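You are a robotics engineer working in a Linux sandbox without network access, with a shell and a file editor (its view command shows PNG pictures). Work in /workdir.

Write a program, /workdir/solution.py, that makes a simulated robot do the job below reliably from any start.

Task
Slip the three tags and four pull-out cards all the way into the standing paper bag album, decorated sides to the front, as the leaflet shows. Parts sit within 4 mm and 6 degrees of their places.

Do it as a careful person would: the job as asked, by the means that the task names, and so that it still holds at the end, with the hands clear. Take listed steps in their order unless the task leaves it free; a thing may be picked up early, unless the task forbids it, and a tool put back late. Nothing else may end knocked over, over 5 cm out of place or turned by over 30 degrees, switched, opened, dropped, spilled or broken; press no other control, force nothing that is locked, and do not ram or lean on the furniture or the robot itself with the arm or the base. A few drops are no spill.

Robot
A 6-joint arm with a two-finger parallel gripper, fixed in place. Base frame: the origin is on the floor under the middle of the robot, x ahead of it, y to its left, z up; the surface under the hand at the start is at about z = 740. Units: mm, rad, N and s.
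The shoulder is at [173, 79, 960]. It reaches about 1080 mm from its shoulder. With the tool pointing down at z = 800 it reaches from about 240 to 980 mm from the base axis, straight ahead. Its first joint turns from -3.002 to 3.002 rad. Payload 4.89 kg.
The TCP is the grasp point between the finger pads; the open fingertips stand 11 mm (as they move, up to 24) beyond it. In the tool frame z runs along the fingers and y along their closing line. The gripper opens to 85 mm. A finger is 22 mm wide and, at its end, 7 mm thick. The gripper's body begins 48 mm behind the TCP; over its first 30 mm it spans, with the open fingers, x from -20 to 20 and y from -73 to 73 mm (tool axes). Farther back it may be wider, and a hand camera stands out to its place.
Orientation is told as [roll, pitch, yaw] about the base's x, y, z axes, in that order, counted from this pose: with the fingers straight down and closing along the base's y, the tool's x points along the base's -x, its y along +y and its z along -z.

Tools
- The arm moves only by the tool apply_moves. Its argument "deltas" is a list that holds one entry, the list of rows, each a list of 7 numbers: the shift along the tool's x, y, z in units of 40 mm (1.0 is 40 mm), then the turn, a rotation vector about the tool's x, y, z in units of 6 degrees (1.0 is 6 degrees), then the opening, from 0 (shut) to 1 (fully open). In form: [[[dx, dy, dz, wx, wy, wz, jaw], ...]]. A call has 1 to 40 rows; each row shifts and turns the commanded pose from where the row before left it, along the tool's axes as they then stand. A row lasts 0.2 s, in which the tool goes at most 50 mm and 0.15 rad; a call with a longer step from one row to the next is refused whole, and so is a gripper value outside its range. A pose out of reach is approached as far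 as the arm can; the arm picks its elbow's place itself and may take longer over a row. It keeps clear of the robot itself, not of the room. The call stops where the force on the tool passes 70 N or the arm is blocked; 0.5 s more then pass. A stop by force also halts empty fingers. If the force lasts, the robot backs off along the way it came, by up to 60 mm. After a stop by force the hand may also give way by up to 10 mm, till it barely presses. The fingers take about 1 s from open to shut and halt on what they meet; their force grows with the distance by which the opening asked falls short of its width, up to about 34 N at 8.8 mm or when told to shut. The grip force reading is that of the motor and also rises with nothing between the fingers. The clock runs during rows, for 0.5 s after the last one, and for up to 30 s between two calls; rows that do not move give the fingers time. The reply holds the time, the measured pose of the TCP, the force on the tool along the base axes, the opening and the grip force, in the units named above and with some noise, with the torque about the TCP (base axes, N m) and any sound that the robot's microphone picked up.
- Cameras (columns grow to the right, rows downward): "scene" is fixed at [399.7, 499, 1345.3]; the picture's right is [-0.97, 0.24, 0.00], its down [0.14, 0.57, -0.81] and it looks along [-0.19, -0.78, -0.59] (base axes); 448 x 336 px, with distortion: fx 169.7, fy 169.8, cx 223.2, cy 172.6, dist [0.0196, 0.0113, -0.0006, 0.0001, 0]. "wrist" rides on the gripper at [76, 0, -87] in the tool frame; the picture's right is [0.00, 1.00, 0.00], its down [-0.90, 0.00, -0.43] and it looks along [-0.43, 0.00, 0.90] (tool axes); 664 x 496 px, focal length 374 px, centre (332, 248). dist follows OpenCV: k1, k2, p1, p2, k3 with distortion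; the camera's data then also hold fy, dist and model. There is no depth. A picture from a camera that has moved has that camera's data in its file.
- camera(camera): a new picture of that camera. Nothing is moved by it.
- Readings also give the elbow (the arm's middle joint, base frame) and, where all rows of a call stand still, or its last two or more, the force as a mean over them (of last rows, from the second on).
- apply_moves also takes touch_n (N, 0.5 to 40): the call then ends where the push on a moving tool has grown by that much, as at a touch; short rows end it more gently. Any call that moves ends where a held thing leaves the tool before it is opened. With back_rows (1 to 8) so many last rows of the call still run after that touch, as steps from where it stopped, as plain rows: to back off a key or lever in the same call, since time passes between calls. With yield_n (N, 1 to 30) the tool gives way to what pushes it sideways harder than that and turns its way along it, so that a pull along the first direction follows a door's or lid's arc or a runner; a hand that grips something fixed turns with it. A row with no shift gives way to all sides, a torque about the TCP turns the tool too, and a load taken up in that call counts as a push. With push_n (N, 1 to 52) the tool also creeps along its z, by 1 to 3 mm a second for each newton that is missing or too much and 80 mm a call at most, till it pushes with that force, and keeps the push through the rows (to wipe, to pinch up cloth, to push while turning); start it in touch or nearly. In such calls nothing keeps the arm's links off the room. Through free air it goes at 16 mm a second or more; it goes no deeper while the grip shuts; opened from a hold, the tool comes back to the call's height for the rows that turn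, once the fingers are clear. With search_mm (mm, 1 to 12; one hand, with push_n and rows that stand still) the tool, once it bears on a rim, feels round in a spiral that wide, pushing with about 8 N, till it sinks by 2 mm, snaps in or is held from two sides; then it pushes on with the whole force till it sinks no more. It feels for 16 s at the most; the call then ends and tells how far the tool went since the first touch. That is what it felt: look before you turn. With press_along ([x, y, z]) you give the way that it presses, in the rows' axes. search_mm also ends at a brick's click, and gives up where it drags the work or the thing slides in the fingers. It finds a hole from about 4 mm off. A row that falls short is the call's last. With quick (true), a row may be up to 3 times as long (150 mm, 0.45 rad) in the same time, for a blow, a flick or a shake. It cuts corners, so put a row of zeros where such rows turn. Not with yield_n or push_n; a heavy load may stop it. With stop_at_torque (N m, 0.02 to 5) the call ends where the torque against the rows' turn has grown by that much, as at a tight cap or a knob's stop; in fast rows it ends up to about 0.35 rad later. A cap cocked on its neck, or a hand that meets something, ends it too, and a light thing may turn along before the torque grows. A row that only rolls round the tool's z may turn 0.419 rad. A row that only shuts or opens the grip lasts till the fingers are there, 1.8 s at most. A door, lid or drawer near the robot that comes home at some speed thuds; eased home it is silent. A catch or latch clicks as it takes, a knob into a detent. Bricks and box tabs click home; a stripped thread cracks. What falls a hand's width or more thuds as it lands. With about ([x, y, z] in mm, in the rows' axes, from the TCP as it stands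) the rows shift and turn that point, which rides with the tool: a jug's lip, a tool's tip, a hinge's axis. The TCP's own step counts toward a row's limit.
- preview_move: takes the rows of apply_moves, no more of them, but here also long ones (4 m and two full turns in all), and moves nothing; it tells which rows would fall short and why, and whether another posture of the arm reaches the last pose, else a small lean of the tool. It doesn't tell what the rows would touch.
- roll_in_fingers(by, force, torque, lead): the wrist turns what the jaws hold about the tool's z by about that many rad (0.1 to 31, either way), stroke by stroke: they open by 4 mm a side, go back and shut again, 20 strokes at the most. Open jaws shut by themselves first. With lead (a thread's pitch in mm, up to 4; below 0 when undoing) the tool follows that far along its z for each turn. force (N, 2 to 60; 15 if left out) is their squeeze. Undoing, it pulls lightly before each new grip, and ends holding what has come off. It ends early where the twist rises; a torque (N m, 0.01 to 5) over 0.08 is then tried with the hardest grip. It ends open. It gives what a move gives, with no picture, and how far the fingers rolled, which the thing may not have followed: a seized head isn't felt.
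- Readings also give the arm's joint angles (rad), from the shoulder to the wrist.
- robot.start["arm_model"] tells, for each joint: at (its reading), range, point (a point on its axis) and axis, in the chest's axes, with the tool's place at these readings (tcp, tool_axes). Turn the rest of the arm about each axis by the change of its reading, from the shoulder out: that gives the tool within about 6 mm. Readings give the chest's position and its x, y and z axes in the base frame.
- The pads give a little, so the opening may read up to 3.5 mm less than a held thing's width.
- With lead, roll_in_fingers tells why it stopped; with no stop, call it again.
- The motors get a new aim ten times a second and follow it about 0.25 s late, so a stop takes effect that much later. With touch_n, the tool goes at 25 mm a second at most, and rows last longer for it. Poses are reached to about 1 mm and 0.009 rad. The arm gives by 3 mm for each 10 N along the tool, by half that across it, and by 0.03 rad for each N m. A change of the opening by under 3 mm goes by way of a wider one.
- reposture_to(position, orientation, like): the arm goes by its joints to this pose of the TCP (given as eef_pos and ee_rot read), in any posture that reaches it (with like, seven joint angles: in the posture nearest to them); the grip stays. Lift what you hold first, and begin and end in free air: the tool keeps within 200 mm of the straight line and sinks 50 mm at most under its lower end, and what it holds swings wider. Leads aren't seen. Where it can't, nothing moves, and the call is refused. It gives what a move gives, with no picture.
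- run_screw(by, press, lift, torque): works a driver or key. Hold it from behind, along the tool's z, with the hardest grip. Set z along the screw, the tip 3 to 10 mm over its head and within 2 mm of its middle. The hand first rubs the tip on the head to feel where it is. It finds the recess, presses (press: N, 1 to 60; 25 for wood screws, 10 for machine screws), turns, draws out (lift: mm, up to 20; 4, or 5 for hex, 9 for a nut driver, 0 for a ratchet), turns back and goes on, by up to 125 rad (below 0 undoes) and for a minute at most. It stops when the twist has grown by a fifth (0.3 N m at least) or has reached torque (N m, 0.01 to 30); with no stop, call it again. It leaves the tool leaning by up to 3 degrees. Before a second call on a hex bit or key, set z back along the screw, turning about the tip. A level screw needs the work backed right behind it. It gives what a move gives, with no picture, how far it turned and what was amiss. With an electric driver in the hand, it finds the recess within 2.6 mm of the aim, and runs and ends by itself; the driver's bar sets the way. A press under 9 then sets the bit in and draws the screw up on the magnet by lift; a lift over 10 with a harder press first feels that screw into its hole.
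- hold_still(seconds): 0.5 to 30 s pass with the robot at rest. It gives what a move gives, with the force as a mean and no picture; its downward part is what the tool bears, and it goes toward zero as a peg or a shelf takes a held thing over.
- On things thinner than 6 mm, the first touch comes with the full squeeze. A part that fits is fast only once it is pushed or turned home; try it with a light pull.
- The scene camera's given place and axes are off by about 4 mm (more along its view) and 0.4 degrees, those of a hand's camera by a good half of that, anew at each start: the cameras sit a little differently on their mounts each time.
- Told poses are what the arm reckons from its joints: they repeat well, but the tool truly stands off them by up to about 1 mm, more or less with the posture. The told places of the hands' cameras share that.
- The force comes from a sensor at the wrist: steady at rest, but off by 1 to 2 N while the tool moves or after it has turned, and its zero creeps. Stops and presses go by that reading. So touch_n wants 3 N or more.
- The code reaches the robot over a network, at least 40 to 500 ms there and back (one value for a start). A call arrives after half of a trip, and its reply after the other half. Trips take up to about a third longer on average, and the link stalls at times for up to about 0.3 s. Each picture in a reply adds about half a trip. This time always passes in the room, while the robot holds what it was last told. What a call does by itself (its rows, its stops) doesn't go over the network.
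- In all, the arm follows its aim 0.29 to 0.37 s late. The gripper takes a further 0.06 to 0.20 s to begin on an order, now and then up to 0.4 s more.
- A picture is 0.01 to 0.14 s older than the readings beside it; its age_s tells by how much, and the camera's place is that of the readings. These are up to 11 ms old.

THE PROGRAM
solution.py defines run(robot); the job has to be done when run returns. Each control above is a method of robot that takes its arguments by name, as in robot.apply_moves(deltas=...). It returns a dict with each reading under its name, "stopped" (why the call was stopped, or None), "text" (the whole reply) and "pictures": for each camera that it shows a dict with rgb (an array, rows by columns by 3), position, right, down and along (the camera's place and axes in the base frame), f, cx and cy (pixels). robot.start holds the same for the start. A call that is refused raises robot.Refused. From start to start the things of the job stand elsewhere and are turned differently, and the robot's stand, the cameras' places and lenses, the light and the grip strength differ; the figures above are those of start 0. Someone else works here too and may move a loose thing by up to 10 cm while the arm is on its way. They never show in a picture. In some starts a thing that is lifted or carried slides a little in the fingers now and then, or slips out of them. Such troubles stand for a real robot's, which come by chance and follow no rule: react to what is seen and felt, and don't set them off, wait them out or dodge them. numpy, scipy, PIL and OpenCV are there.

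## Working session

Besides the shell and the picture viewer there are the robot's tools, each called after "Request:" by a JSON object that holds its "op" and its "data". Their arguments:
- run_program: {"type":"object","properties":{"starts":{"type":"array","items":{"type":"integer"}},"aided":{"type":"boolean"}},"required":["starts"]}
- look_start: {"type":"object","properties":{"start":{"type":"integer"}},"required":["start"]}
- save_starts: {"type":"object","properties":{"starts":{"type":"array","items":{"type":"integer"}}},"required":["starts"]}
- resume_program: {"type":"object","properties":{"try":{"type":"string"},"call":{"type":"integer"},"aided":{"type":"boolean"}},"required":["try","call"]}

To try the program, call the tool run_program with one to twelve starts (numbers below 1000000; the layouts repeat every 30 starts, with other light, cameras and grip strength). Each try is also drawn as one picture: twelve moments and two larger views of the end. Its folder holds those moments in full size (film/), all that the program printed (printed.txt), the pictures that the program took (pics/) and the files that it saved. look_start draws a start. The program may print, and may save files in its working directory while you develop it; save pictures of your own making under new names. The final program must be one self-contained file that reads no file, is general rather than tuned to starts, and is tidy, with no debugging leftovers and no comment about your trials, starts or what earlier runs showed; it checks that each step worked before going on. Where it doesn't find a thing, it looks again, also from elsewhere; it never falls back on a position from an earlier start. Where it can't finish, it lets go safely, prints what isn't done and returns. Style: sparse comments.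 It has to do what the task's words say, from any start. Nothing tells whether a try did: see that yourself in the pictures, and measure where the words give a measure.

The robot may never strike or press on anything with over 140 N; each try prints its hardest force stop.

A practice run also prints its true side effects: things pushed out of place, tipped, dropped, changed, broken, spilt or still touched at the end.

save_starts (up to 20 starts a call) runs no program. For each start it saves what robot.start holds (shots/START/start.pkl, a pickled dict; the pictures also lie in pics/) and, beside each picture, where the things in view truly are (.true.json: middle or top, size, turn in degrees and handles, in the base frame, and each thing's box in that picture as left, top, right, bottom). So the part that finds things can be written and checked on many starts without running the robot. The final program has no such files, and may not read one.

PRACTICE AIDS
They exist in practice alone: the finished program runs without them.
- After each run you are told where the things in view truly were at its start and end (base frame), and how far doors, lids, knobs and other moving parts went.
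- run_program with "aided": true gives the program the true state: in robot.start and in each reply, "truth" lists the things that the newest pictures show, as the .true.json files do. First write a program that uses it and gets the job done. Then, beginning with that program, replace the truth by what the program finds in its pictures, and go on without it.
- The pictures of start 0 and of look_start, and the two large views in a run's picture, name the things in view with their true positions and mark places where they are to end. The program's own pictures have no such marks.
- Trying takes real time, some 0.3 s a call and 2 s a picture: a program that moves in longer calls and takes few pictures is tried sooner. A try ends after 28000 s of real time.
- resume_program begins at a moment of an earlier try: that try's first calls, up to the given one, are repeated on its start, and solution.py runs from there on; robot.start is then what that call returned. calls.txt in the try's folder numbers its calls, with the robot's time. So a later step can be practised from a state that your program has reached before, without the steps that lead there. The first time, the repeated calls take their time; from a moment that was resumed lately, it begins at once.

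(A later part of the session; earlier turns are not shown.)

View /tmp/m.png

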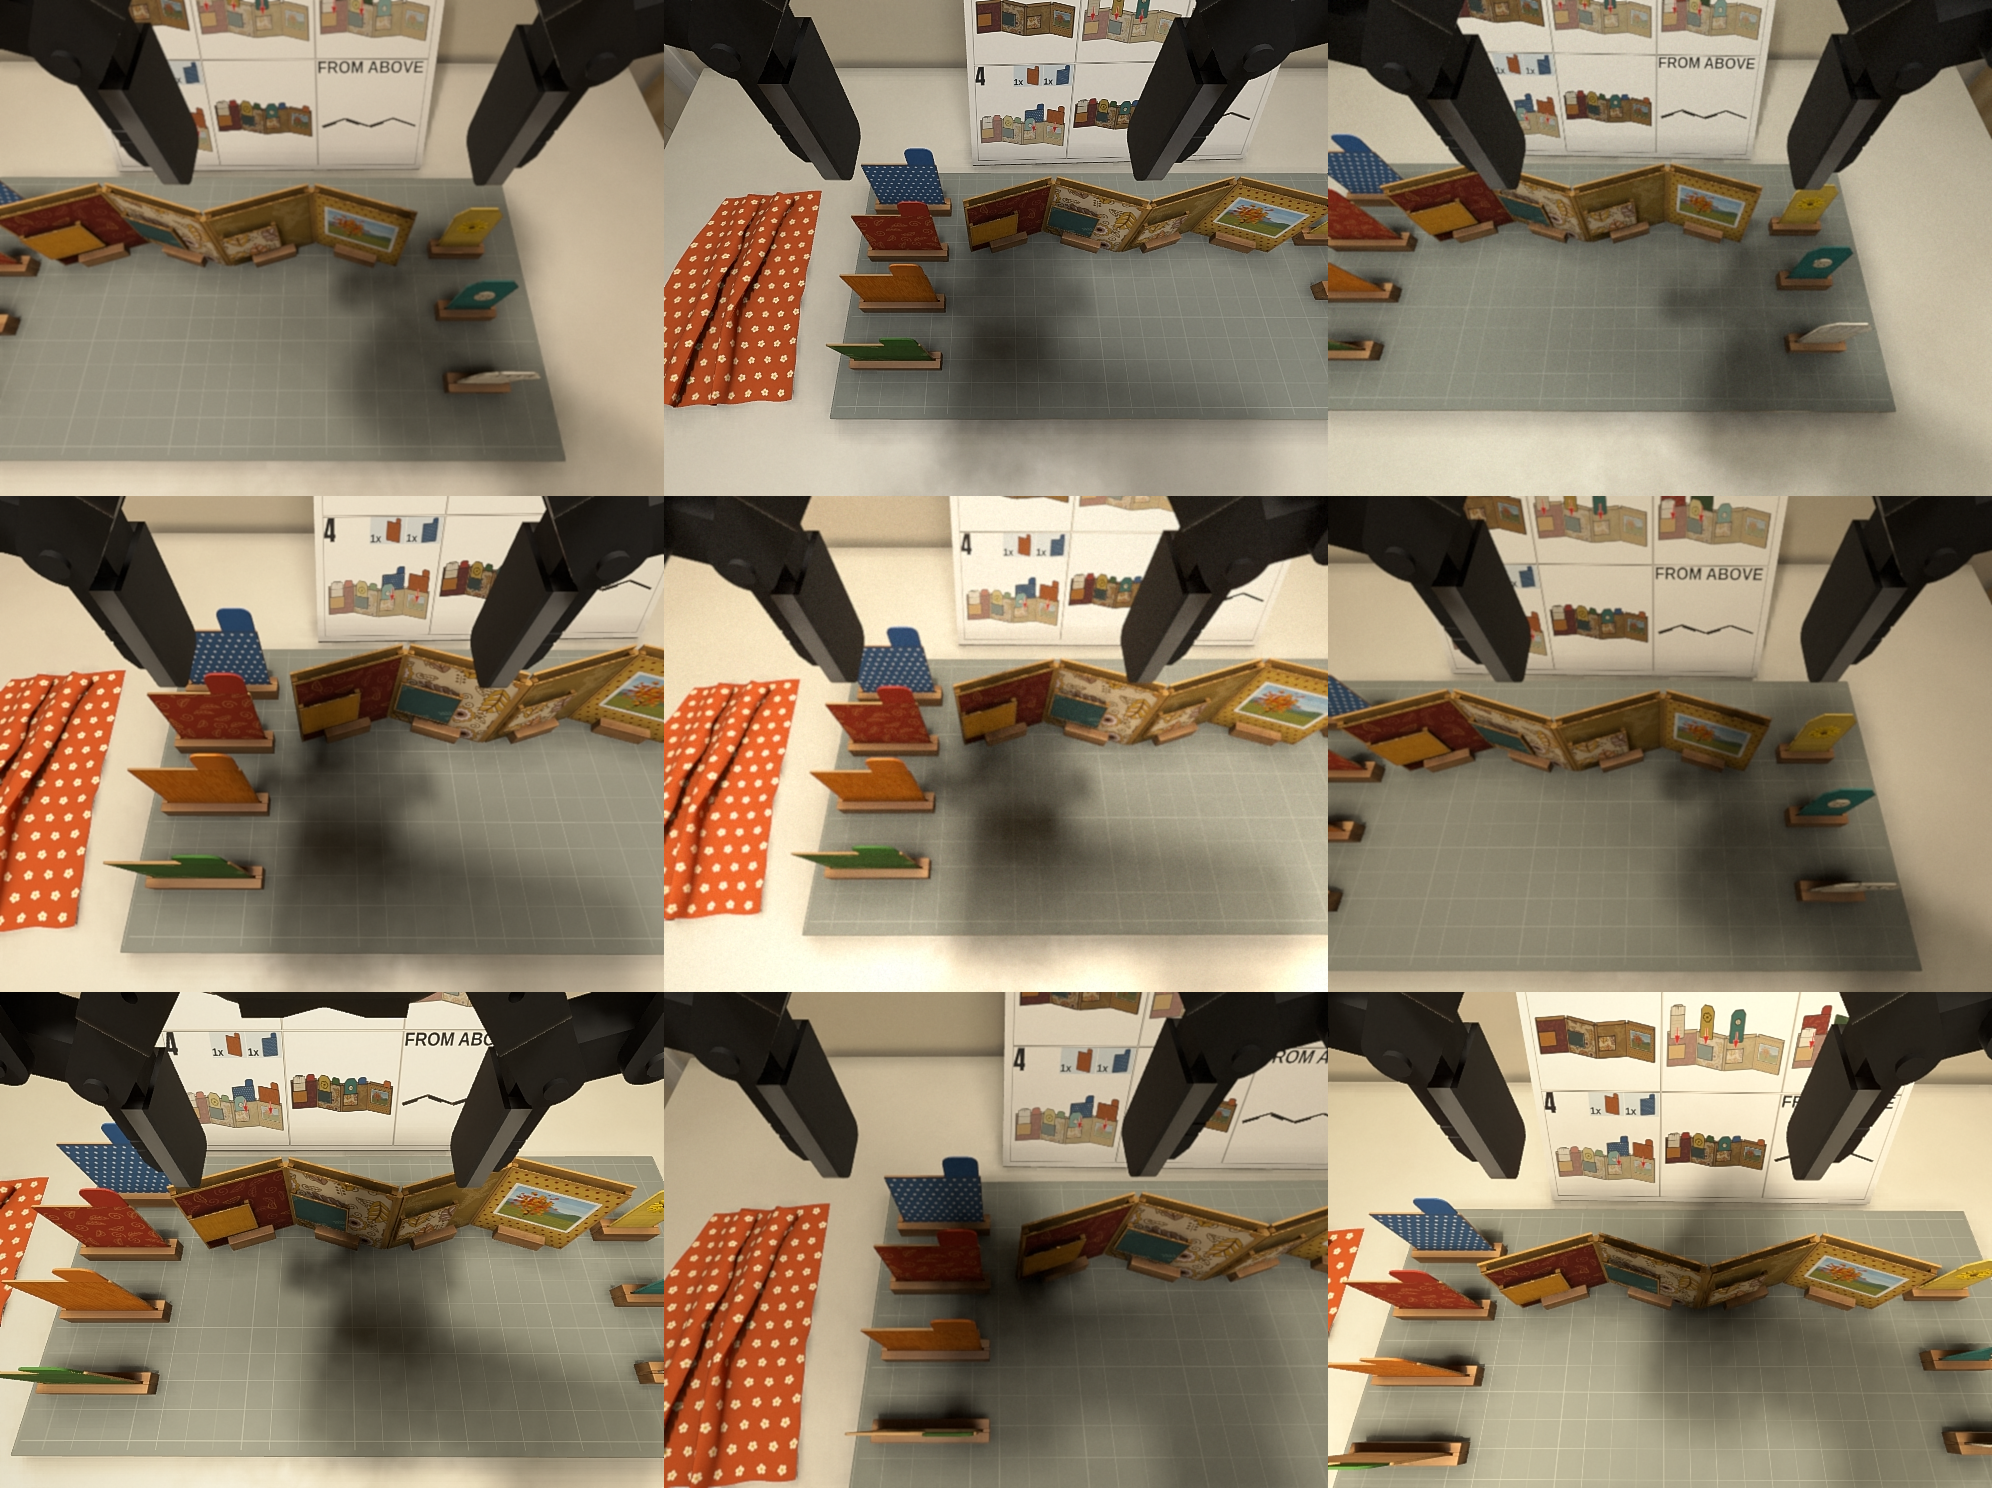

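```bash
mkdir -p /workdir/dev; cd /workdir; cat > dev/base.py <<'EOF'
import numpy as np, cv2, pickle
from scipy.spatial.transform import Rotation as Rot
R0 = np.diag([-1., 1., -1.])
def rot(v): return Rot.from_rotvec(v).as_matrix()
def Rz(d): return rot([0,0,np.radians(d)])
def Ry(d): return rot([0,np.radians(d),0])
def Rx(d): return rot([np.radians(d),0,0])
CAMP=np.array([76.,0,-87]); CAMA=np.array([-0.431,0,0.9023])
class Arm:
    def __init__(s, robot):
        s.r=robot; s.last=robot.start; s.sync(); s.jaw=min(1,robot.start['opening']/85); s.n=0
    def meas(s):
        return np.array(s.last['eef_pos'],float), Rot.from_euler('xyz',s.last['ee_rot']).as_matrix()@R0
    def sync(s): s.p,s.R=s.meas()
    def rows(s,p,R,jaw,step=45,turn=0.14):
        p=np.array(p,float); w=Rot.from_matrix(s.R.T@R).as_rotvec()
        n=max(1,int(np.ceil(max(np.linalg.norm(p-s.p)/step,np.linalg.norm(w)/turn))))
        out=[]; d=(p-s.p)/n
        for i in range(n):
            out.append([*(s.R.T@d/40),*(w/n/np.radians(6)),jaw]); s.R=s.R@rot(w/n)
        s.p=p
        return [[float(x) for x in r] for r in out]
    def go(s,p=None,R=None,jaw=None,step=45,wait=0,**kw):
        if p is None:p=s.p
        if R is None:R=s.R
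        if jaw is not None: s.jaw=jaw
        rows=s.rows(p,R,s.jaw,step)+[[0,0,0,0,0,0,s.jaw]]*wait
        for i in range(0,len(rows),40):
            s.last=s.r.apply_moves(deltas=[rows[i:i+40]],**kw)
            if s.last['stopped']:
                print('STOP',s.last['stopped']); s.sync(); break
        return s.last
    def snap(s,name,fresh=True):
        r=s.r.camera(camera='wrist') if fresh else s.last
        pickle.dump({k:v for k,v in r.items()},open(f'{name}.pkl','wb'))
        return r
    def look(s,target,dist,R,**kw):
        c=np.array(target,float)-dist*(R@CAMA)
        return s.go(c-R@CAMP,R,**kw)
EOF
cat dev/base.py > solution.py; cat >> solution.py <<'EOF'
def run(robot):
    a=Arm(robot)
    print(robot.start.get('truth'))
    r=a.go([560,-100,1080],R0); print(r['text'], r.keys(), r['pictures'].keys())
    R=Ry(-25)@R0
    for i,(t,d) in enumerate([([913,-101,890],380),([950,-30,925],230),([950,-170,925],230),([875,-10,825],280),([875,-150,825],280)]):
        r=a.look(t,d,R); print(a.p,r['text']); r=a.snap(f'leaf{i}'); print(r['text'], r.keys())
    a.go([560,-100,1050],R0)
    R=Ry(-35)@R0
    for i,y in enumerate([78,-20,-120,-218]):
        a.look([683,y,815],220,R); a.snap(f'front{i}'); print(a.p,a.meas()[0])
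    a.go([600,-218,1000],R0)
    R=Ry(22)@R0
    for i,y in enumerate([-218,-120,-20,78]):
        a.look([683,y,874],190,R); a.snap(f'top{3-i}'); print(a.p,a.meas()[0])
    print(a.last.get('truth'))
EOF
```

```text
(no output)
```

Request:
{"op": "run_program", "data": {"starts": [3], "aided": true}}

```text
start 3: the program ran to its end; ended at 25 s after 29 calls; force stops 0; side effects: none; picture: runs/004_start3/film.png
truly, at the start (base frame, mm): floral pull-out middle [661.0, 205.0, 823.0], turned -90.0 degrees; fern pull-out middle [525.0, 205.0, 823.0], turned -90.0 degrees; dotted pull-out middle [729.0, 205.0, 823.0], turned -90.0 degrees; striped pull-out middle [593.0, 205.0, 823.0], turned -90.0 degrees; lace bookmark middle [533.0, -335.0, 810.0], turned -90.0 degrees; daisy bookmark middle [684.0, -335.0, 810.0], turned -90.0 degrees; button bookmark middle [609.0, -335.0, 810.0], turned -90.0 degrees; zigzag bag album middle [683.0, -70.0, 816.0], turned -90.0 degrees; pocket project board middle [630.0, -70.0, 759.0], turned -90.0 degrees; album pocket leaflet middle [913.0, -101.0, 873.0], turned -89.0 degrees
truly, at the end (base frame, mm): floral pull-out middle [661.0, 205.0, 823.0], turned -90.0 degrees; fern pull-out middle [525.0, 205.0, 823.0], turned -90.0 degrees; dotted pull-out middle [729.0, 205.0, 823.0], turned -90.0 degrees; striped pull-out middle [593.0, 205.0, 823.0], turned -90.0 degrees; lace bookmark middle [533.0, -335.0, 810.0], turned -90.0 degrees; daisy bookmark middle [684.0, -335.0, 810.0], turned -90.0 degrees; button bookmark middle [609.0, -335.0, 810.0], turned -90.0 degrees; zigzag bag album middle [683.0, -70.0, 816.0], turned -90.0 degrees; pocket project board middle [630.0, -70.0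, 759.0], turned -90.0 degrees; album pocket leaflet middle [913.0, -101.0, 873.0], turned -89.0 degrees; cloth middle [624.0, 433.0, 746.0], its own corners [[486.0, 535.0, 743.0], [485.0, 328.0, 745.0], [775.0, 353.0, 741.0], [761.0, 492.0, 741.0]], 59% lying open
 tool's z of: [3.491, -2.618]
chest position: [-0.0, 0.0, 960.0]
chest axes: [[1.0, -0.0001, 0.0], [0.0001, 1.0, 0.0001], [0.0, -0.0001, 1.0]]
taken dict_keys(['stopped', 'text', 'taken', 'truth', 'pictures'])
[603.62634441  78.         895.54565932] [602.7  78.2 895.3]
[603.62634441 -20.         895.54565932] [602.3 -20.2 895. ]
[ 603.62634441 -120.          895.54565932] [ 602.9 -120.3  895.2]
[ 603.62634441 -218.          895.54565932] [ 602.9 -218.3  895.2]
[ 709.16954402 -218.          954.49505596] [ 708.6 -217.7  953.5]
[ 709.16954402 -120.          954.49505596] [ 708.6 -120.   953.7]
[709.16954402 -20.         954.49505596] [708.7 -20.2 953.9]
[709.16954402  78.         954.49505596] [708.4  78.1 954. ]
[{'name': 'floral pull-out', 'centre': [661.0, 205.0, 823.0], 'size': [87.0, 130.0, 2.0], 'yaw': -90.0, 'tilt': 90, 'foot_top_z': [758.0, 888.0]}, {'name': 'fern pull-out', 'centre': [525.0, 205.0, 823.0], 'size': [87.0, 130.0, 2.0], 'yaw': -90.0, 'tilt': 90, 'foot_top_z': [758.0, 888.0]}, {'name': 'dotted pull-out', 'centre': [729.0, 205.0, 823.0], 'size': [87.0, 130.0, 2.0], 'yaw': -90.0, 'tilt': 90, 'foot_top_z': [758.0, 888.0]}, {'name': 'striped pull-out', 'centre': [593.0, 205.0, 823.0], 'size': [87.0, 130.0, 2.0], 'yaw': -90.0, 'tilt': 90, 'foot_top_z': [758.0, 888.0]}, {'name': 'lace bookmark', 'centre': [533.0, -335.0, 810.0], 'size': [47.0, 104.0, 4.0], 'yaw': -90.0, 'tilt': 91, 'foot_top_z': [758.0, 862.0]}, {'name': 'daisy bookmark', 'centre': [684.0, -335.0, 810.0], 'size': [47.0, 104.0,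 3.0], 'yaw': -90.0, 'tilt': 91, 'foot_top_z': [758.0, 862.0]}, {'name': 'button bookmark', 'centre': [609.0, -335.0, 810.0], 'size': [47.0, 104.0, 4.0], 'yaw': -90.0, 'tilt': 90, 'foot_top_z': [758.0, 862.0]}, {'name': 'zigzag bag album', 'centre': [683.0, -70.0, 816.0], 'size': [396.0, 42.0, 116.0], 'yaw': -90.0, 'tilt': 0, 'foot_top_z': [758.0, 874.0]}, {'name': 'pocket project board', 'centre': [630.0, -70.0, 759.0], 'size': [690.0, 330.0, 38.0], 'yaw': -90.0, 'tilt': 0, 'foot_top_z': [740.0, 778.0]}, {'name': 'album pocket leaflet', 'centre': [913.0, -101.0, 873.0], 'size': [420.0, 193.0, 265.0], 'yaw': -89.0, 'tilt': 0, 'foot_top_z': [740.0, 1005.0]}, {'name': 'cloth', 'centre': [624.0, 433.0, 746.0], 'corners': [[486.0, 535.0, 743.0], [485.0, 328.0, 745.0], [775.0, 353.0, 741.0], [761.0, 492.0, 741.0]], 'top_z': 771.0, 'own_corners': [[486.0, 535.0, 743.0], [485.0, 328.0, 745.0], [775.0, 353.0, 741.0], [761.0, 492.0, 741.0]], 'lies_open': 0.59}]
```

```bash
cd /workdir/runs/004_start3; ls . pics film; head -70 printed.txt | cut -c1-400; cat calls.txt | cut -c1-200; cat > /workdir/dev/mont.py <<'EOF'
import sys,pickle,numpy as np,cv2
# usage: mont.py out cols scale rot files...
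out,cols,scale,rot=sys.argv[1],int(sys.argv[2]),float(sys.argv[3]),int(sys.argv[4])
ims=[]
for f in sys.argv[5:]:
    if f.endswith('.pkl'):
        d=pickle.load(open(f,'rb')); d=d['pictures']['wrist'] if 'pictures' in d else d; im=d['rgb'][...,::-1]
    else: im=cv2.imread(f)
    im=np.ascontiguousarray(np.rot90(im,rot))
    im=cv2.resize(im,None,fx=scale,fy=scale,interpolation=cv2.INTER_CUBIC if scale>1 else cv2.INTER_AREA)
    cv2.putText(im,f.split('/')[-1],(5,15),0,0.5,(0,255,0),1)
    ims.append(im)
h=max(i.shape[0] for i in ims);w=max(i.shape[1] for i in ims)
W=np.zeros((h*((len(ims)+cols-1)//cols),w*cols,3),np.uint8)
for k,im in enumerate(ims): W[h*(k//cols):h*(k//cols)+im.shape[0],w*(k%cols):w*(k%cols)+im.shape[1]]=im
cv2.imwrite(out,W)
EOF
python3 /workdir/dev/mont.py /tmp/m.png 2 1.5 2 leaf[0-3].pkl; python3 /workdir/dev/mont.py /tmp/m2.png 2 1.4 2 front*.pkl;  python3 /workdir/dev/mont.py /tmp/m3.png 2 1.4 2 top*.pkl
```

```text
.:
calls.txt
film
film.png
front0.pkl
front1.pkl
front2.pkl
front3.pkl
leaf0.pkl
leaf1.pkl
leaf2.pkl
leaf3.pkl
leaf4.pkl
pics
printed.txt
solution.py
top0.pkl
top1.pkl
top2.pkl
top3.pkl

film:
00_0s.png
01_0s.png
02_6s.png
03_6s.png
04_11s.png
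05_11s.png
06_18s.png
07_18s.png
08_24s.png
09_24s.png
10_25s.png
11_25s.png

pics:
000_scene.json
000_scene.png
000_wrist.json
000_wrist.png
003_wrist.json
003_wrist.png
005_wrist.json
005_wrist.png
008_wrist.json
008_wrist.png
010_wrist.json
010_wrist.png
012_wrist.json
012_wrist.png
016_wrist.json
016_wrist.png
018_wrist.json
018_wrist.png
020_wrist.json
020_wrist.png
023_wrist.json
023_wrist.png
026_wrist.json
026_wrist.png
028_wrist.json
028_wrist.png
031_wrist.json
031_wrist.png
033_wrist.json
033_wrist.png
[{'name': 'floral pull-out', 'centre': [661.0, 205.0, 823.0], 'size': [87.0, 130.0, 2.0], 'yaw': -90.0, 'tilt': 90, 'foot_top_z': [758.0, 888.0]}, {'name': 'fern pull-out', 'centre': [525.0, 205.0, 823.0], 'size': [87.0, 130.0, 2.0], 'yaw': -90.0, 'tilt': 90, 'foot_top_z': [758.0, 888.0]}, {'name': 'dotted pull-out', 'centre': [729.0, 205.0, 823.0], 'size': [87.0, 130.0, 2.0], 'yaw': -90.0, 'tilt'
time: 1.1
eef_pos: [559.5, -99.9, 1080.3]
ee_rot: [-0.003, 0.0, 0.002]
force: [-0.1, -0.3, -0.3]
wrist_torque: [0.03, -0.02, 0.0]
opening: 85.1
grip_force: 0.2
joint angles: [-0.463, 0.01, 0.0, 1.721, 1.733, 1.574, -0.464]
elbow: [66.8, 4.1, 1384.9]
joints allow a turn about the tool's z of: [3.491, -2.443]
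chest position: [-0.0, 0.1, 960.0]
chest axes: [[1.0, 0.0, 0.0], [0.0, 1.0, 0.0], [0.0, 0.0, 1.0]] dict_keys(['stopped', 'text', 'time', 'eef_pos', 'ee_rot', 'force', 'wrist_torque', 'opening', 'grip_force', 'joint angles', 'elbow', "joints allow a turn about the tool's z of", 'chest position', 'chest axes', 'truth', 'pictures']) dict_keys([])
[ 725.30727735 -101.         1084.80316768] time: 2.6
eef_pos: [725.3, -101.1, 1085.1]
ee_rot: [-0.003, -0.428, 0.002]
force: [0.1, -1.0, 1.9]
wrist_torque: [0.11, 0.13, 0.1]
opening: 85.1
grip_force: 0.1
joint angles: [-0.412, 0.211, 0.0, 1.641, 2.25, 1.407, -0.379]
elbow: [144.1, -29.1, 1376.0]
joints allow a turn about the tool's z of: [3.316, -2.618]
chest position: [-0.0, 0.1, 960.0]
chest axes: [[1.0, 0.0, 0.0], [0.0, 1.0, 0.0], [0.0, 0.0, 1.0]]
taken dict_keys(['stopped', 'text', 'taken', 'truth', 'pictures'])
[ 878.09934442  -30.         1024.46121087] time: 4.2
eef_pos: [878.0, -30.1, 1024.2]
ee_rot: [-0.002, -0.429, 0.0]
force: [0.0, -1.4, 1.8]
wrist_torque: [0.14, 0.12, 0.1]
opening: 85.1
grip_force: 0.0
joint angles: [-0.229, 0.593, 0.0, 1.26, 2.272, 1.477, -0.209]
elbow: [293.1, -47.1, 1313.0]
joints allow a turn about the tool's z of: [3.142, -2.793]
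chest position: [0.1, 0.1, 960.0]
chest axes: [[1.0, 0.0001, 0.0], [-0.0001, 1.0, 0.0], [0.0, 0.0, 1.0]]
taken dict_keys(['stopped', 'text', 'taken', 'truth', 'pictures'])
[ 878.09934442 -170.         1024.46121087] time: 5.9
eef_pos: [877.2, -170.8, 1023.9]
ee_rot: [0.002, -0.433, 0.002]
force: [-0.1, -1.2, 2.1]
wrist_torque: [0.13, 0.15, 0.1]
opening: 85.1
grip_force: 0.0
joint angles: [-0.417, 0.634, 0.0, 1.189, 2.22, 1.398, -0.384]
elbow: [292.9, -95.8, 1302.2]
joints allow a turn about the tool's z of: [3.316, -2.618]
chest position: [-0.0, 0.1, 960.0]
chest axes: [[1.0, -0.0001, 0.0], [0.0001, 1.0, 0.0], [0.0, 0.0, 1.0]]
taken dict_keys(['stopped', 'text', 'taken', 'truth', 'pictures'])
[764.50198873 -10.         956.24186314] time: 7.7
eef_pos: [763.4, -10.2, 955.7]
ee_rot: [-0.002, -0.434, 0.0]
force: [0.0, -1.0, 1.8]
wrist_torque: [0.13, 0.14, 0.1]
opening: 85.1
grip_force: 0.0
joint angles: [-0.241, 0.407, 0.0, 1.747, 2.58, 1.471, -0.22]
elbow: [224.7, -33.0, 1350.1]
joints allow a turn about the tool's z of: [3.142, -2.793]
chest position: [-0.0, 0.2, 960.0]
chest axes: [[1.0, 0.0001, 0.0], [-0.0001, 1.0, 0.0], [0.0, 0.0, 1.0]]
taken dict_keys(['stopped', 'text', 'taken', 'truth', 'pictures'])
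[ 764.50198873 -150.          956.24186314] time: 9.3
eef_pos: [763.9, -150.4, 955.7]
ee_rot: [0.002, -0.433, 0.0]
force: [0.2, -2.3, 1.8]
wrist_torque: [0.24, 0.16, 0.14]
1 1.1 s apply_moves
2 2.6 s apply_moves
3 2.7 s camera
4 4.2 s apply_moves
5 4.3 s camera
6 5.9 s apply_moves
7 5.9 s camera
8 7.7 s apply_moves
9 7.8 s camera
10 9.3 s apply_moves
11 9.4 s camera
12 11.3 s apply_moves
13 13.3 s apply_moves
14 13.4 s camera
15 14.8 s apply_moves
16 14.8 s camera
17 16.2 s apply_moves
18 16.2 s camera
19 17.6 s apply_moves
20 17.6 s camera
21 19.4 s apply_moves
22 20.7 s apply_moves
23 20.8 s camera
24 22.3 s apply_moves
25 22.3 s camera
26 23.7 s apply_moves
27 23.7 s camera
28 25.1 s apply_moves
29 25.2 s camera
```

View /tmp/m.png

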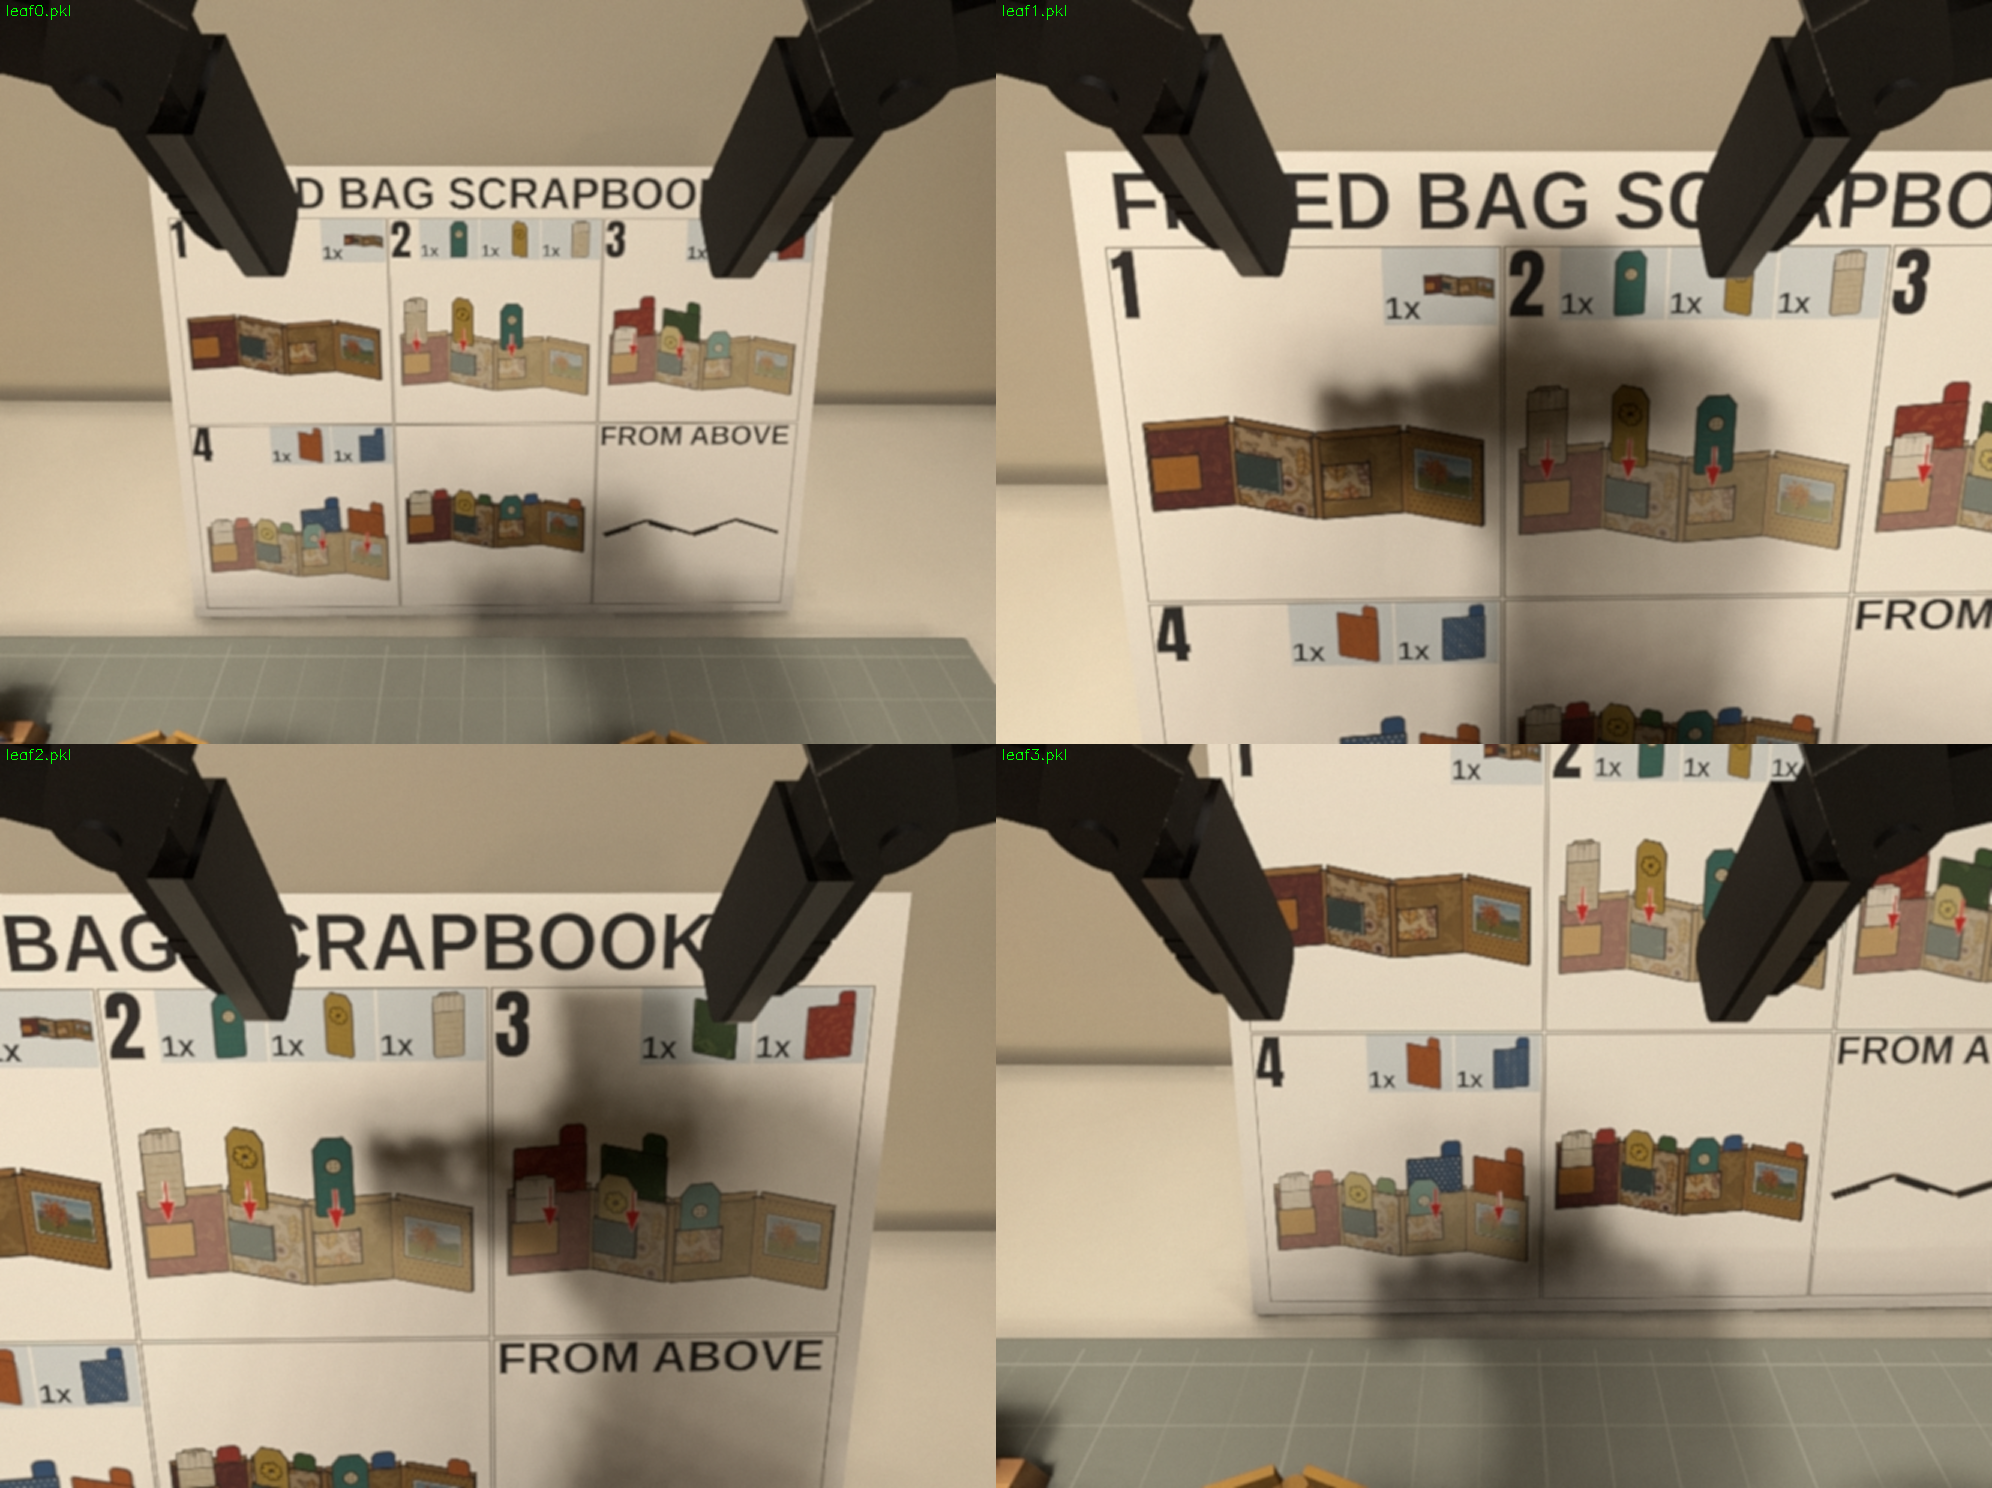

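View /tmp/m2.png

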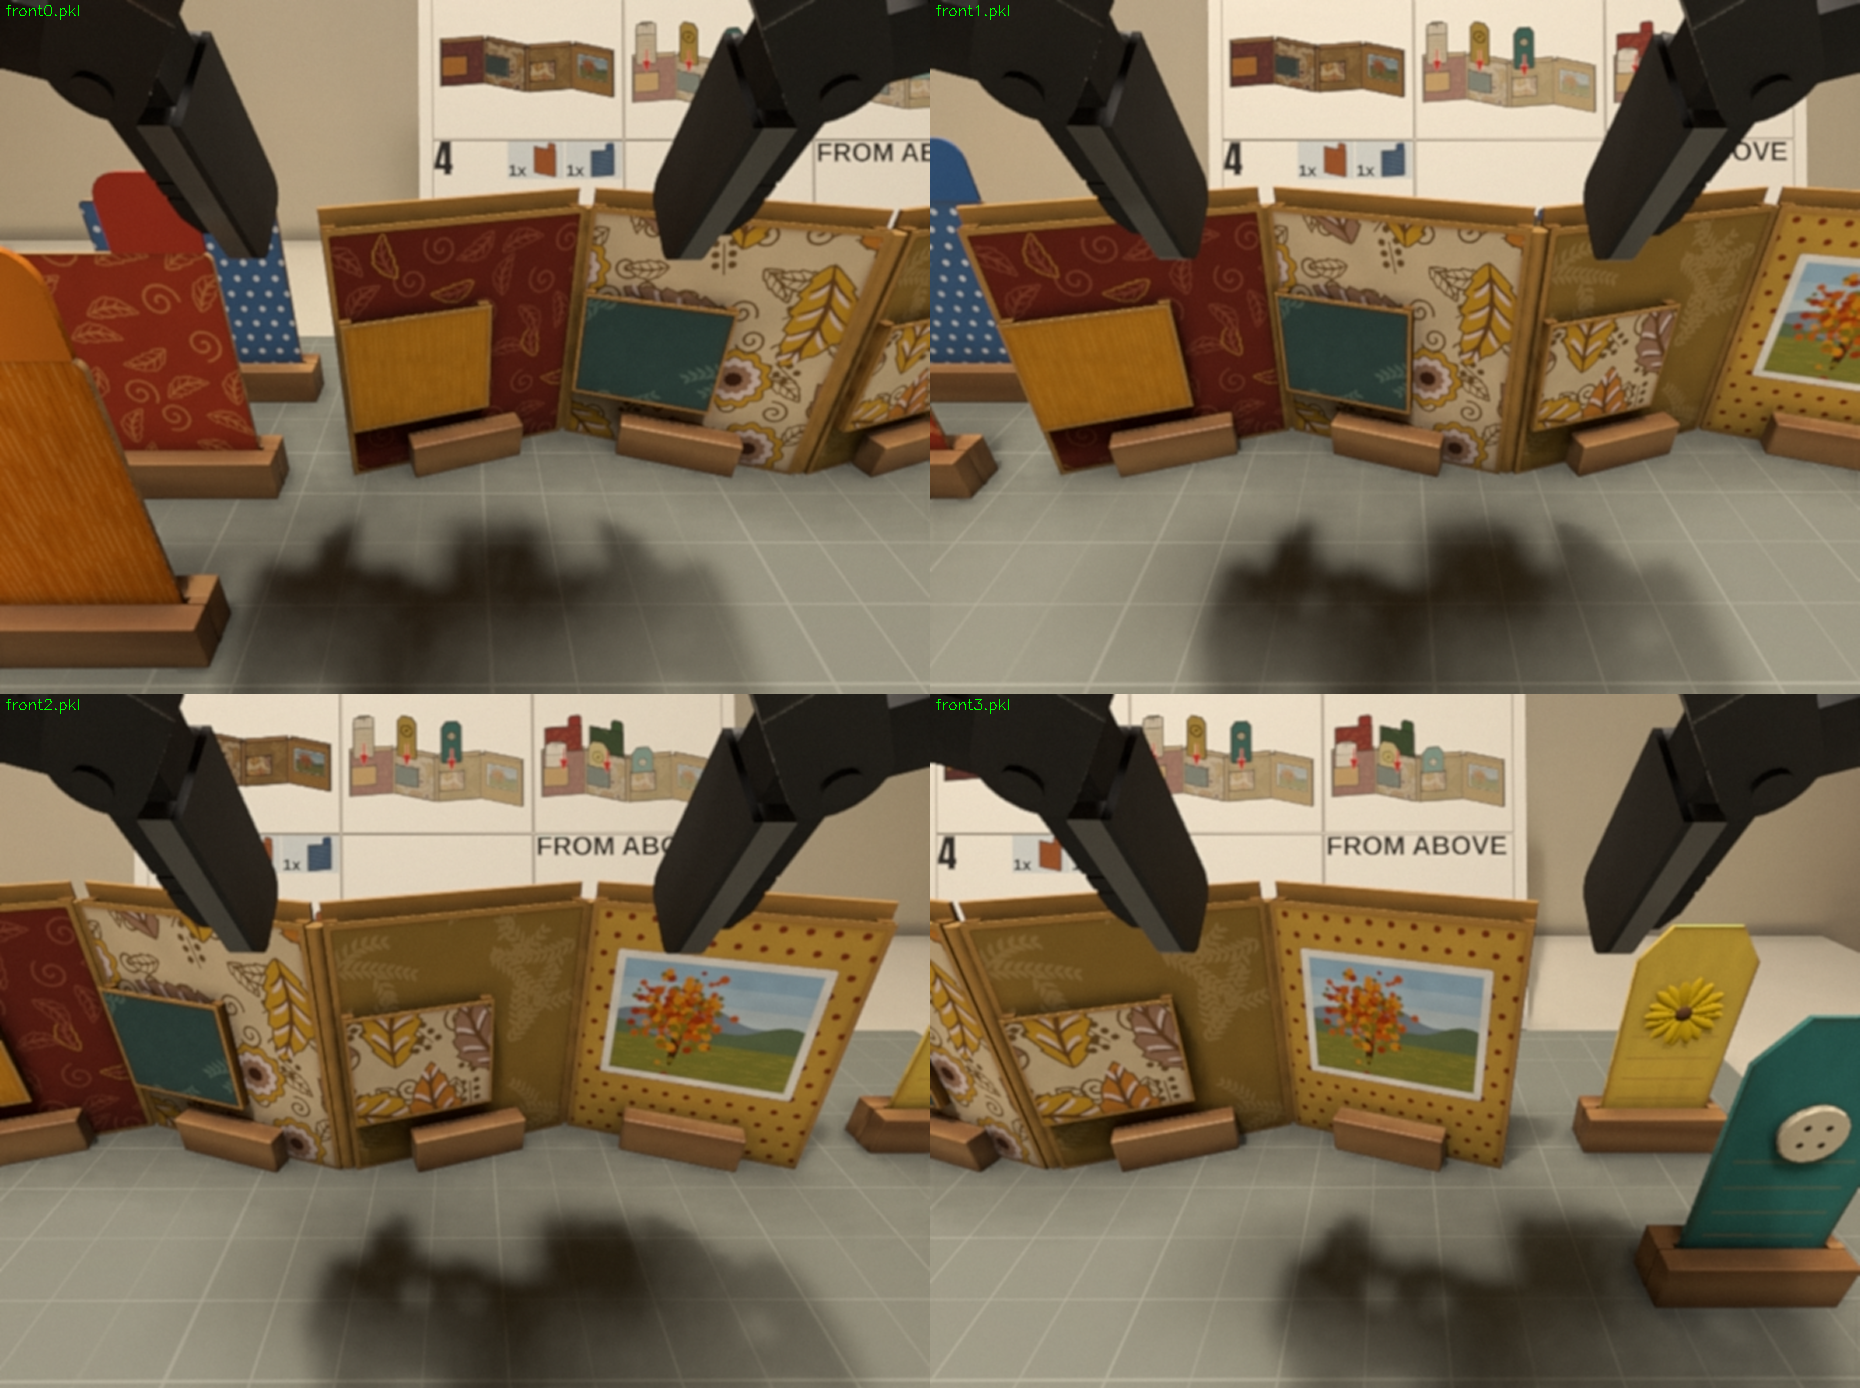

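View /tmp/m3.png

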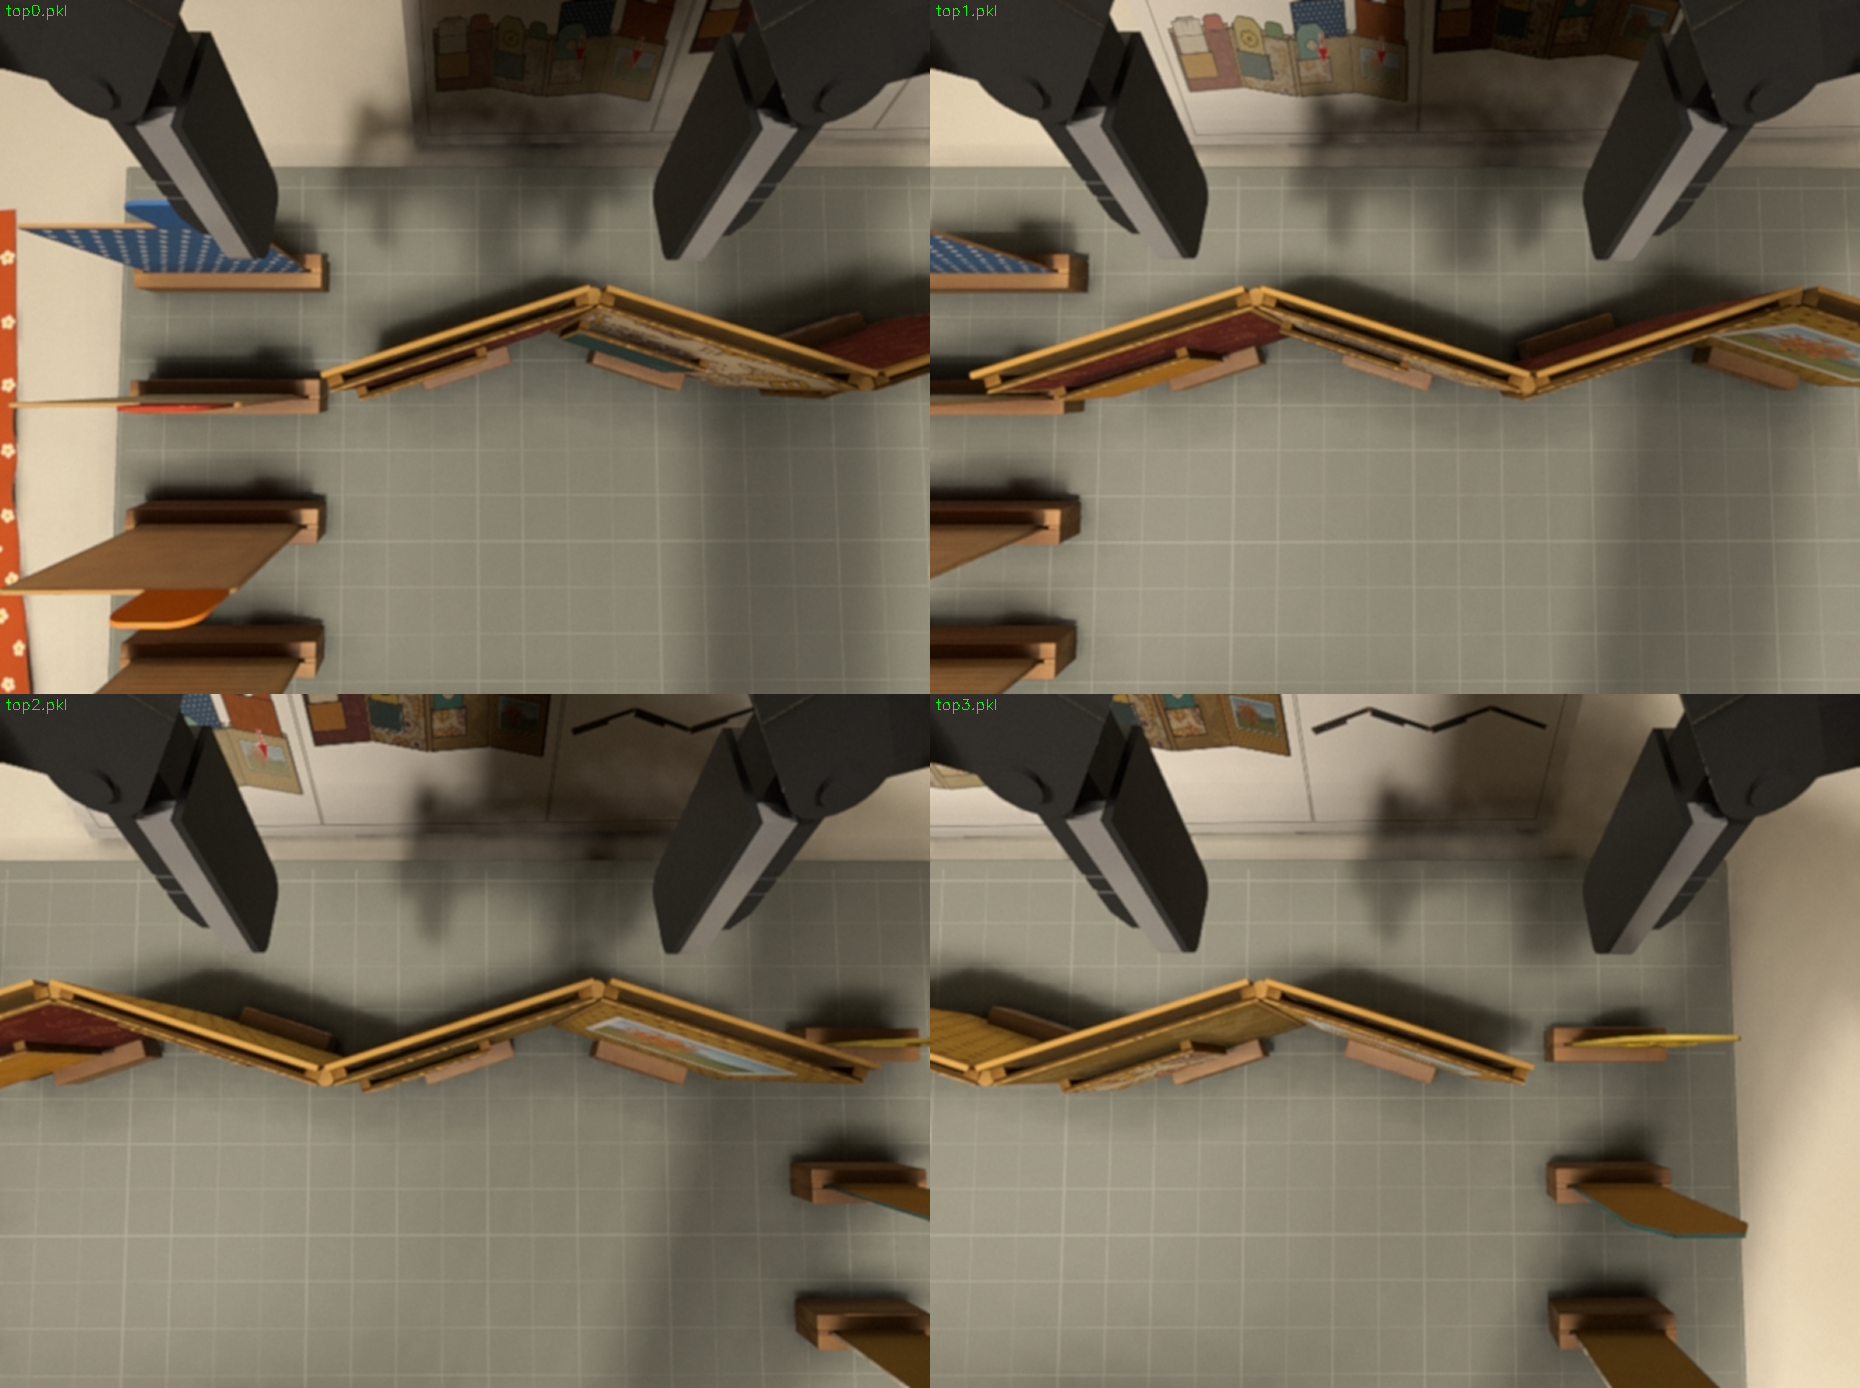

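```bash
cd /workdir; cat dev/base.py > solution.py; cat >> solution.py <<'EOF'
def run(robot):
    a=Arm(robot)
    k=[0]
    def shot(n):
        a.go(wait=1); r=robot.camera(camera='wrist'); d=dict(a.last); d['pictures']=r['pictures']; pickle.dump(d,open(f's{k[0]:02d}_{n}.pkl','wb')); k[0]+=1
    a.go([600,-70,1050],R0); shot('over')
    ys=[78,-20,-120,-218]; ang=[20,-20,20,-20]
    for y,an in zip(ys,ang):
        R=Rz(an)@Ry(25.5)@R0
        a.look([683,y,874],125,R); shot('top')
    for sg in (1,-1):
        a.go([650,a.p[1],1000],Rz(90*sg)@R0); shot('side')
        for y,an in list(zip(ys,ang))[::-sg]:
            R=Rz(90*sg+an)@R0
            a.go([683,y,930],R); shot('yaw')
            a.go([683,y,860],R); shot('yawlow')
            a.go([683,y,930],R)
    a.go([600,-70,1000],R0)
    for y,an in zip([50,-20,-120,-190],[20,-10,10,-20]):
        R=Rz(an)@Ry(-40)@R0
        a.look([680,y,830],160,R); shot('front')
    a.go([600,-200,1000],R0)
    for x in (684,609,533):
        a.look([x,-335,830],190,Ry(-20)@R0); shot('tag')
    a.look([533,-335,815],190,Ry(-40)@R0); shot('tag')
    a.go([470,-335,950],R0)
    for x in (533,609,684):
        a.look([x,-335,862],135,Ry(25.5)@R0); shot('tagtop')
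    a.go([600,-200,1000],R0);a.go([600,205,1000],R0)
    for x in (729,661,593,525):
        a.look([x,205,888],135,Ry(25.5)@R0); shot('cardtop')
    a.go([450,205,950],R0)
    a.look([525,205,830],190,Ry(-35)@R0); shot('card')
    a.go([450,205,950],R0)
    for x in (593,661,729):
        a.look([x,205,860],190,Ry(-15)@R0); shot('card')
EOF
```

```text
(no output)
```

Request:
{"op": "run_program", "data": {"starts": [29], "aided": true}}

```text
start 29: the program ran to its end; ended at 184 s after 141 calls; force stops 0; side effects: none; picture: runs/005_start29/film.png
truly, at the start (base frame, mm): floral pull-out middle [661.0, 205.0, 823.0], turned -90.0 degrees; fern pull-out middle [525.0, 205.0, 823.0], turned -90.0 degrees; dotted pull-out middle [729.0, 205.0, 823.0], turned -90.0 degrees; striped pull-out middle [593.0, 205.0, 823.0], turned -90.0 degrees; lace bookmark middle [533.0, -335.0, 810.0], turned -90.0 degrees; daisy bookmark middle [683.0, -335.0, 810.0], turned -90.0 degrees; button bookmark middle [609.0, -335.0, 810.0], turned -90.0 degrees; zigzag bag album middle [683.0, -70.0, 816.0], turned -90.0 degrees; pocket project board middle [630.0, -70.0, 759.0], turned -90.0 degrees; album pocket leaflet middle [910.0, -23.0, 873.0], turned -90.0 degrees
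truly, at the end (base frame, mm): floral pull-out middle [661.0, 205.0, 823.0], turned -90.0 degrees; fern pull-out middle [525.0, 205.0, 823.0], turned -90.0 degrees; dotted pull-out middle [729.0, 205.0, 823.0], turned -90.0 degrees; striped pull-out middle [593.0, 205.0, 823.0], turned -90.0 degrees; lace bookmark middle [533.0, -335.0, 810.0], turned -90.0 degrees; daisy bookmark middle [683.0, -335.0, 810.0], turned -90.0 degrees; button bookmark middle [609.0, -335.0, 810.0], turned -90.0 degrees; zigzag bag album middle [683.0, -70.0, 816.0], turned -90.0 degrees; pocket project board middle [630.0, -70.0, 759.0], turned -90.0 degrees; cloth middle [624.0, 433.0, 746.0], its own corners [[486.0, 535.0, 743.0], [485.0, 328.0, 745.0], [775.0, 353.0, 741.0], [762.0, 491.0, 741.0]], 59% lying open; album pocket leaflet middle [910.0, -23.0, 873.0], turned -90.0 degrees
```

```bash
cd /workdir/runs/005_start29; ls *.pkl | tr '\n' ' '; cat printed.txt; python3 /workdir/dev/mont.py /tmp/m.png 2 1.4 2 s01*.pkl s02*.pkl s08*.pkl s09*.pkl
```

```text
s00_over.pkl s01_top.pkl s02_top.pkl s03_top.pkl s04_top.pkl s05_side.pkl s06_yaw.pkl s07_yawlow.pkl s08_yaw.pkl s09_yawlow.pkl s10_yaw.pkl s11_yawlow.pkl s12_yaw.pkl s13_yawlow.pkl s14_side.pkl s15_yaw.pkl s16_yawlow.pkl s17_yaw.pkl s18_yawlow.pkl s19_yaw.pkl s20_yawlow.pkl s21_yaw.pkl s22_yawlow.pkl s23_front.pkl s24_front.pkl s25_front.pkl s26_front.pkl s27_tag.pkl s28_tag.pkl s29_tag.pkl s30_tag.pkl s31_tagtop.pkl s32_tagtop.pkl s33_tagtop.pkl s34_cardtop.pkl s35_cardtop.pkl s36_cardtop.pkl s37_cardtop.pkl s38_card.pkl s39_card.pkl s40_card.pkl s41_card.pkl 
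```

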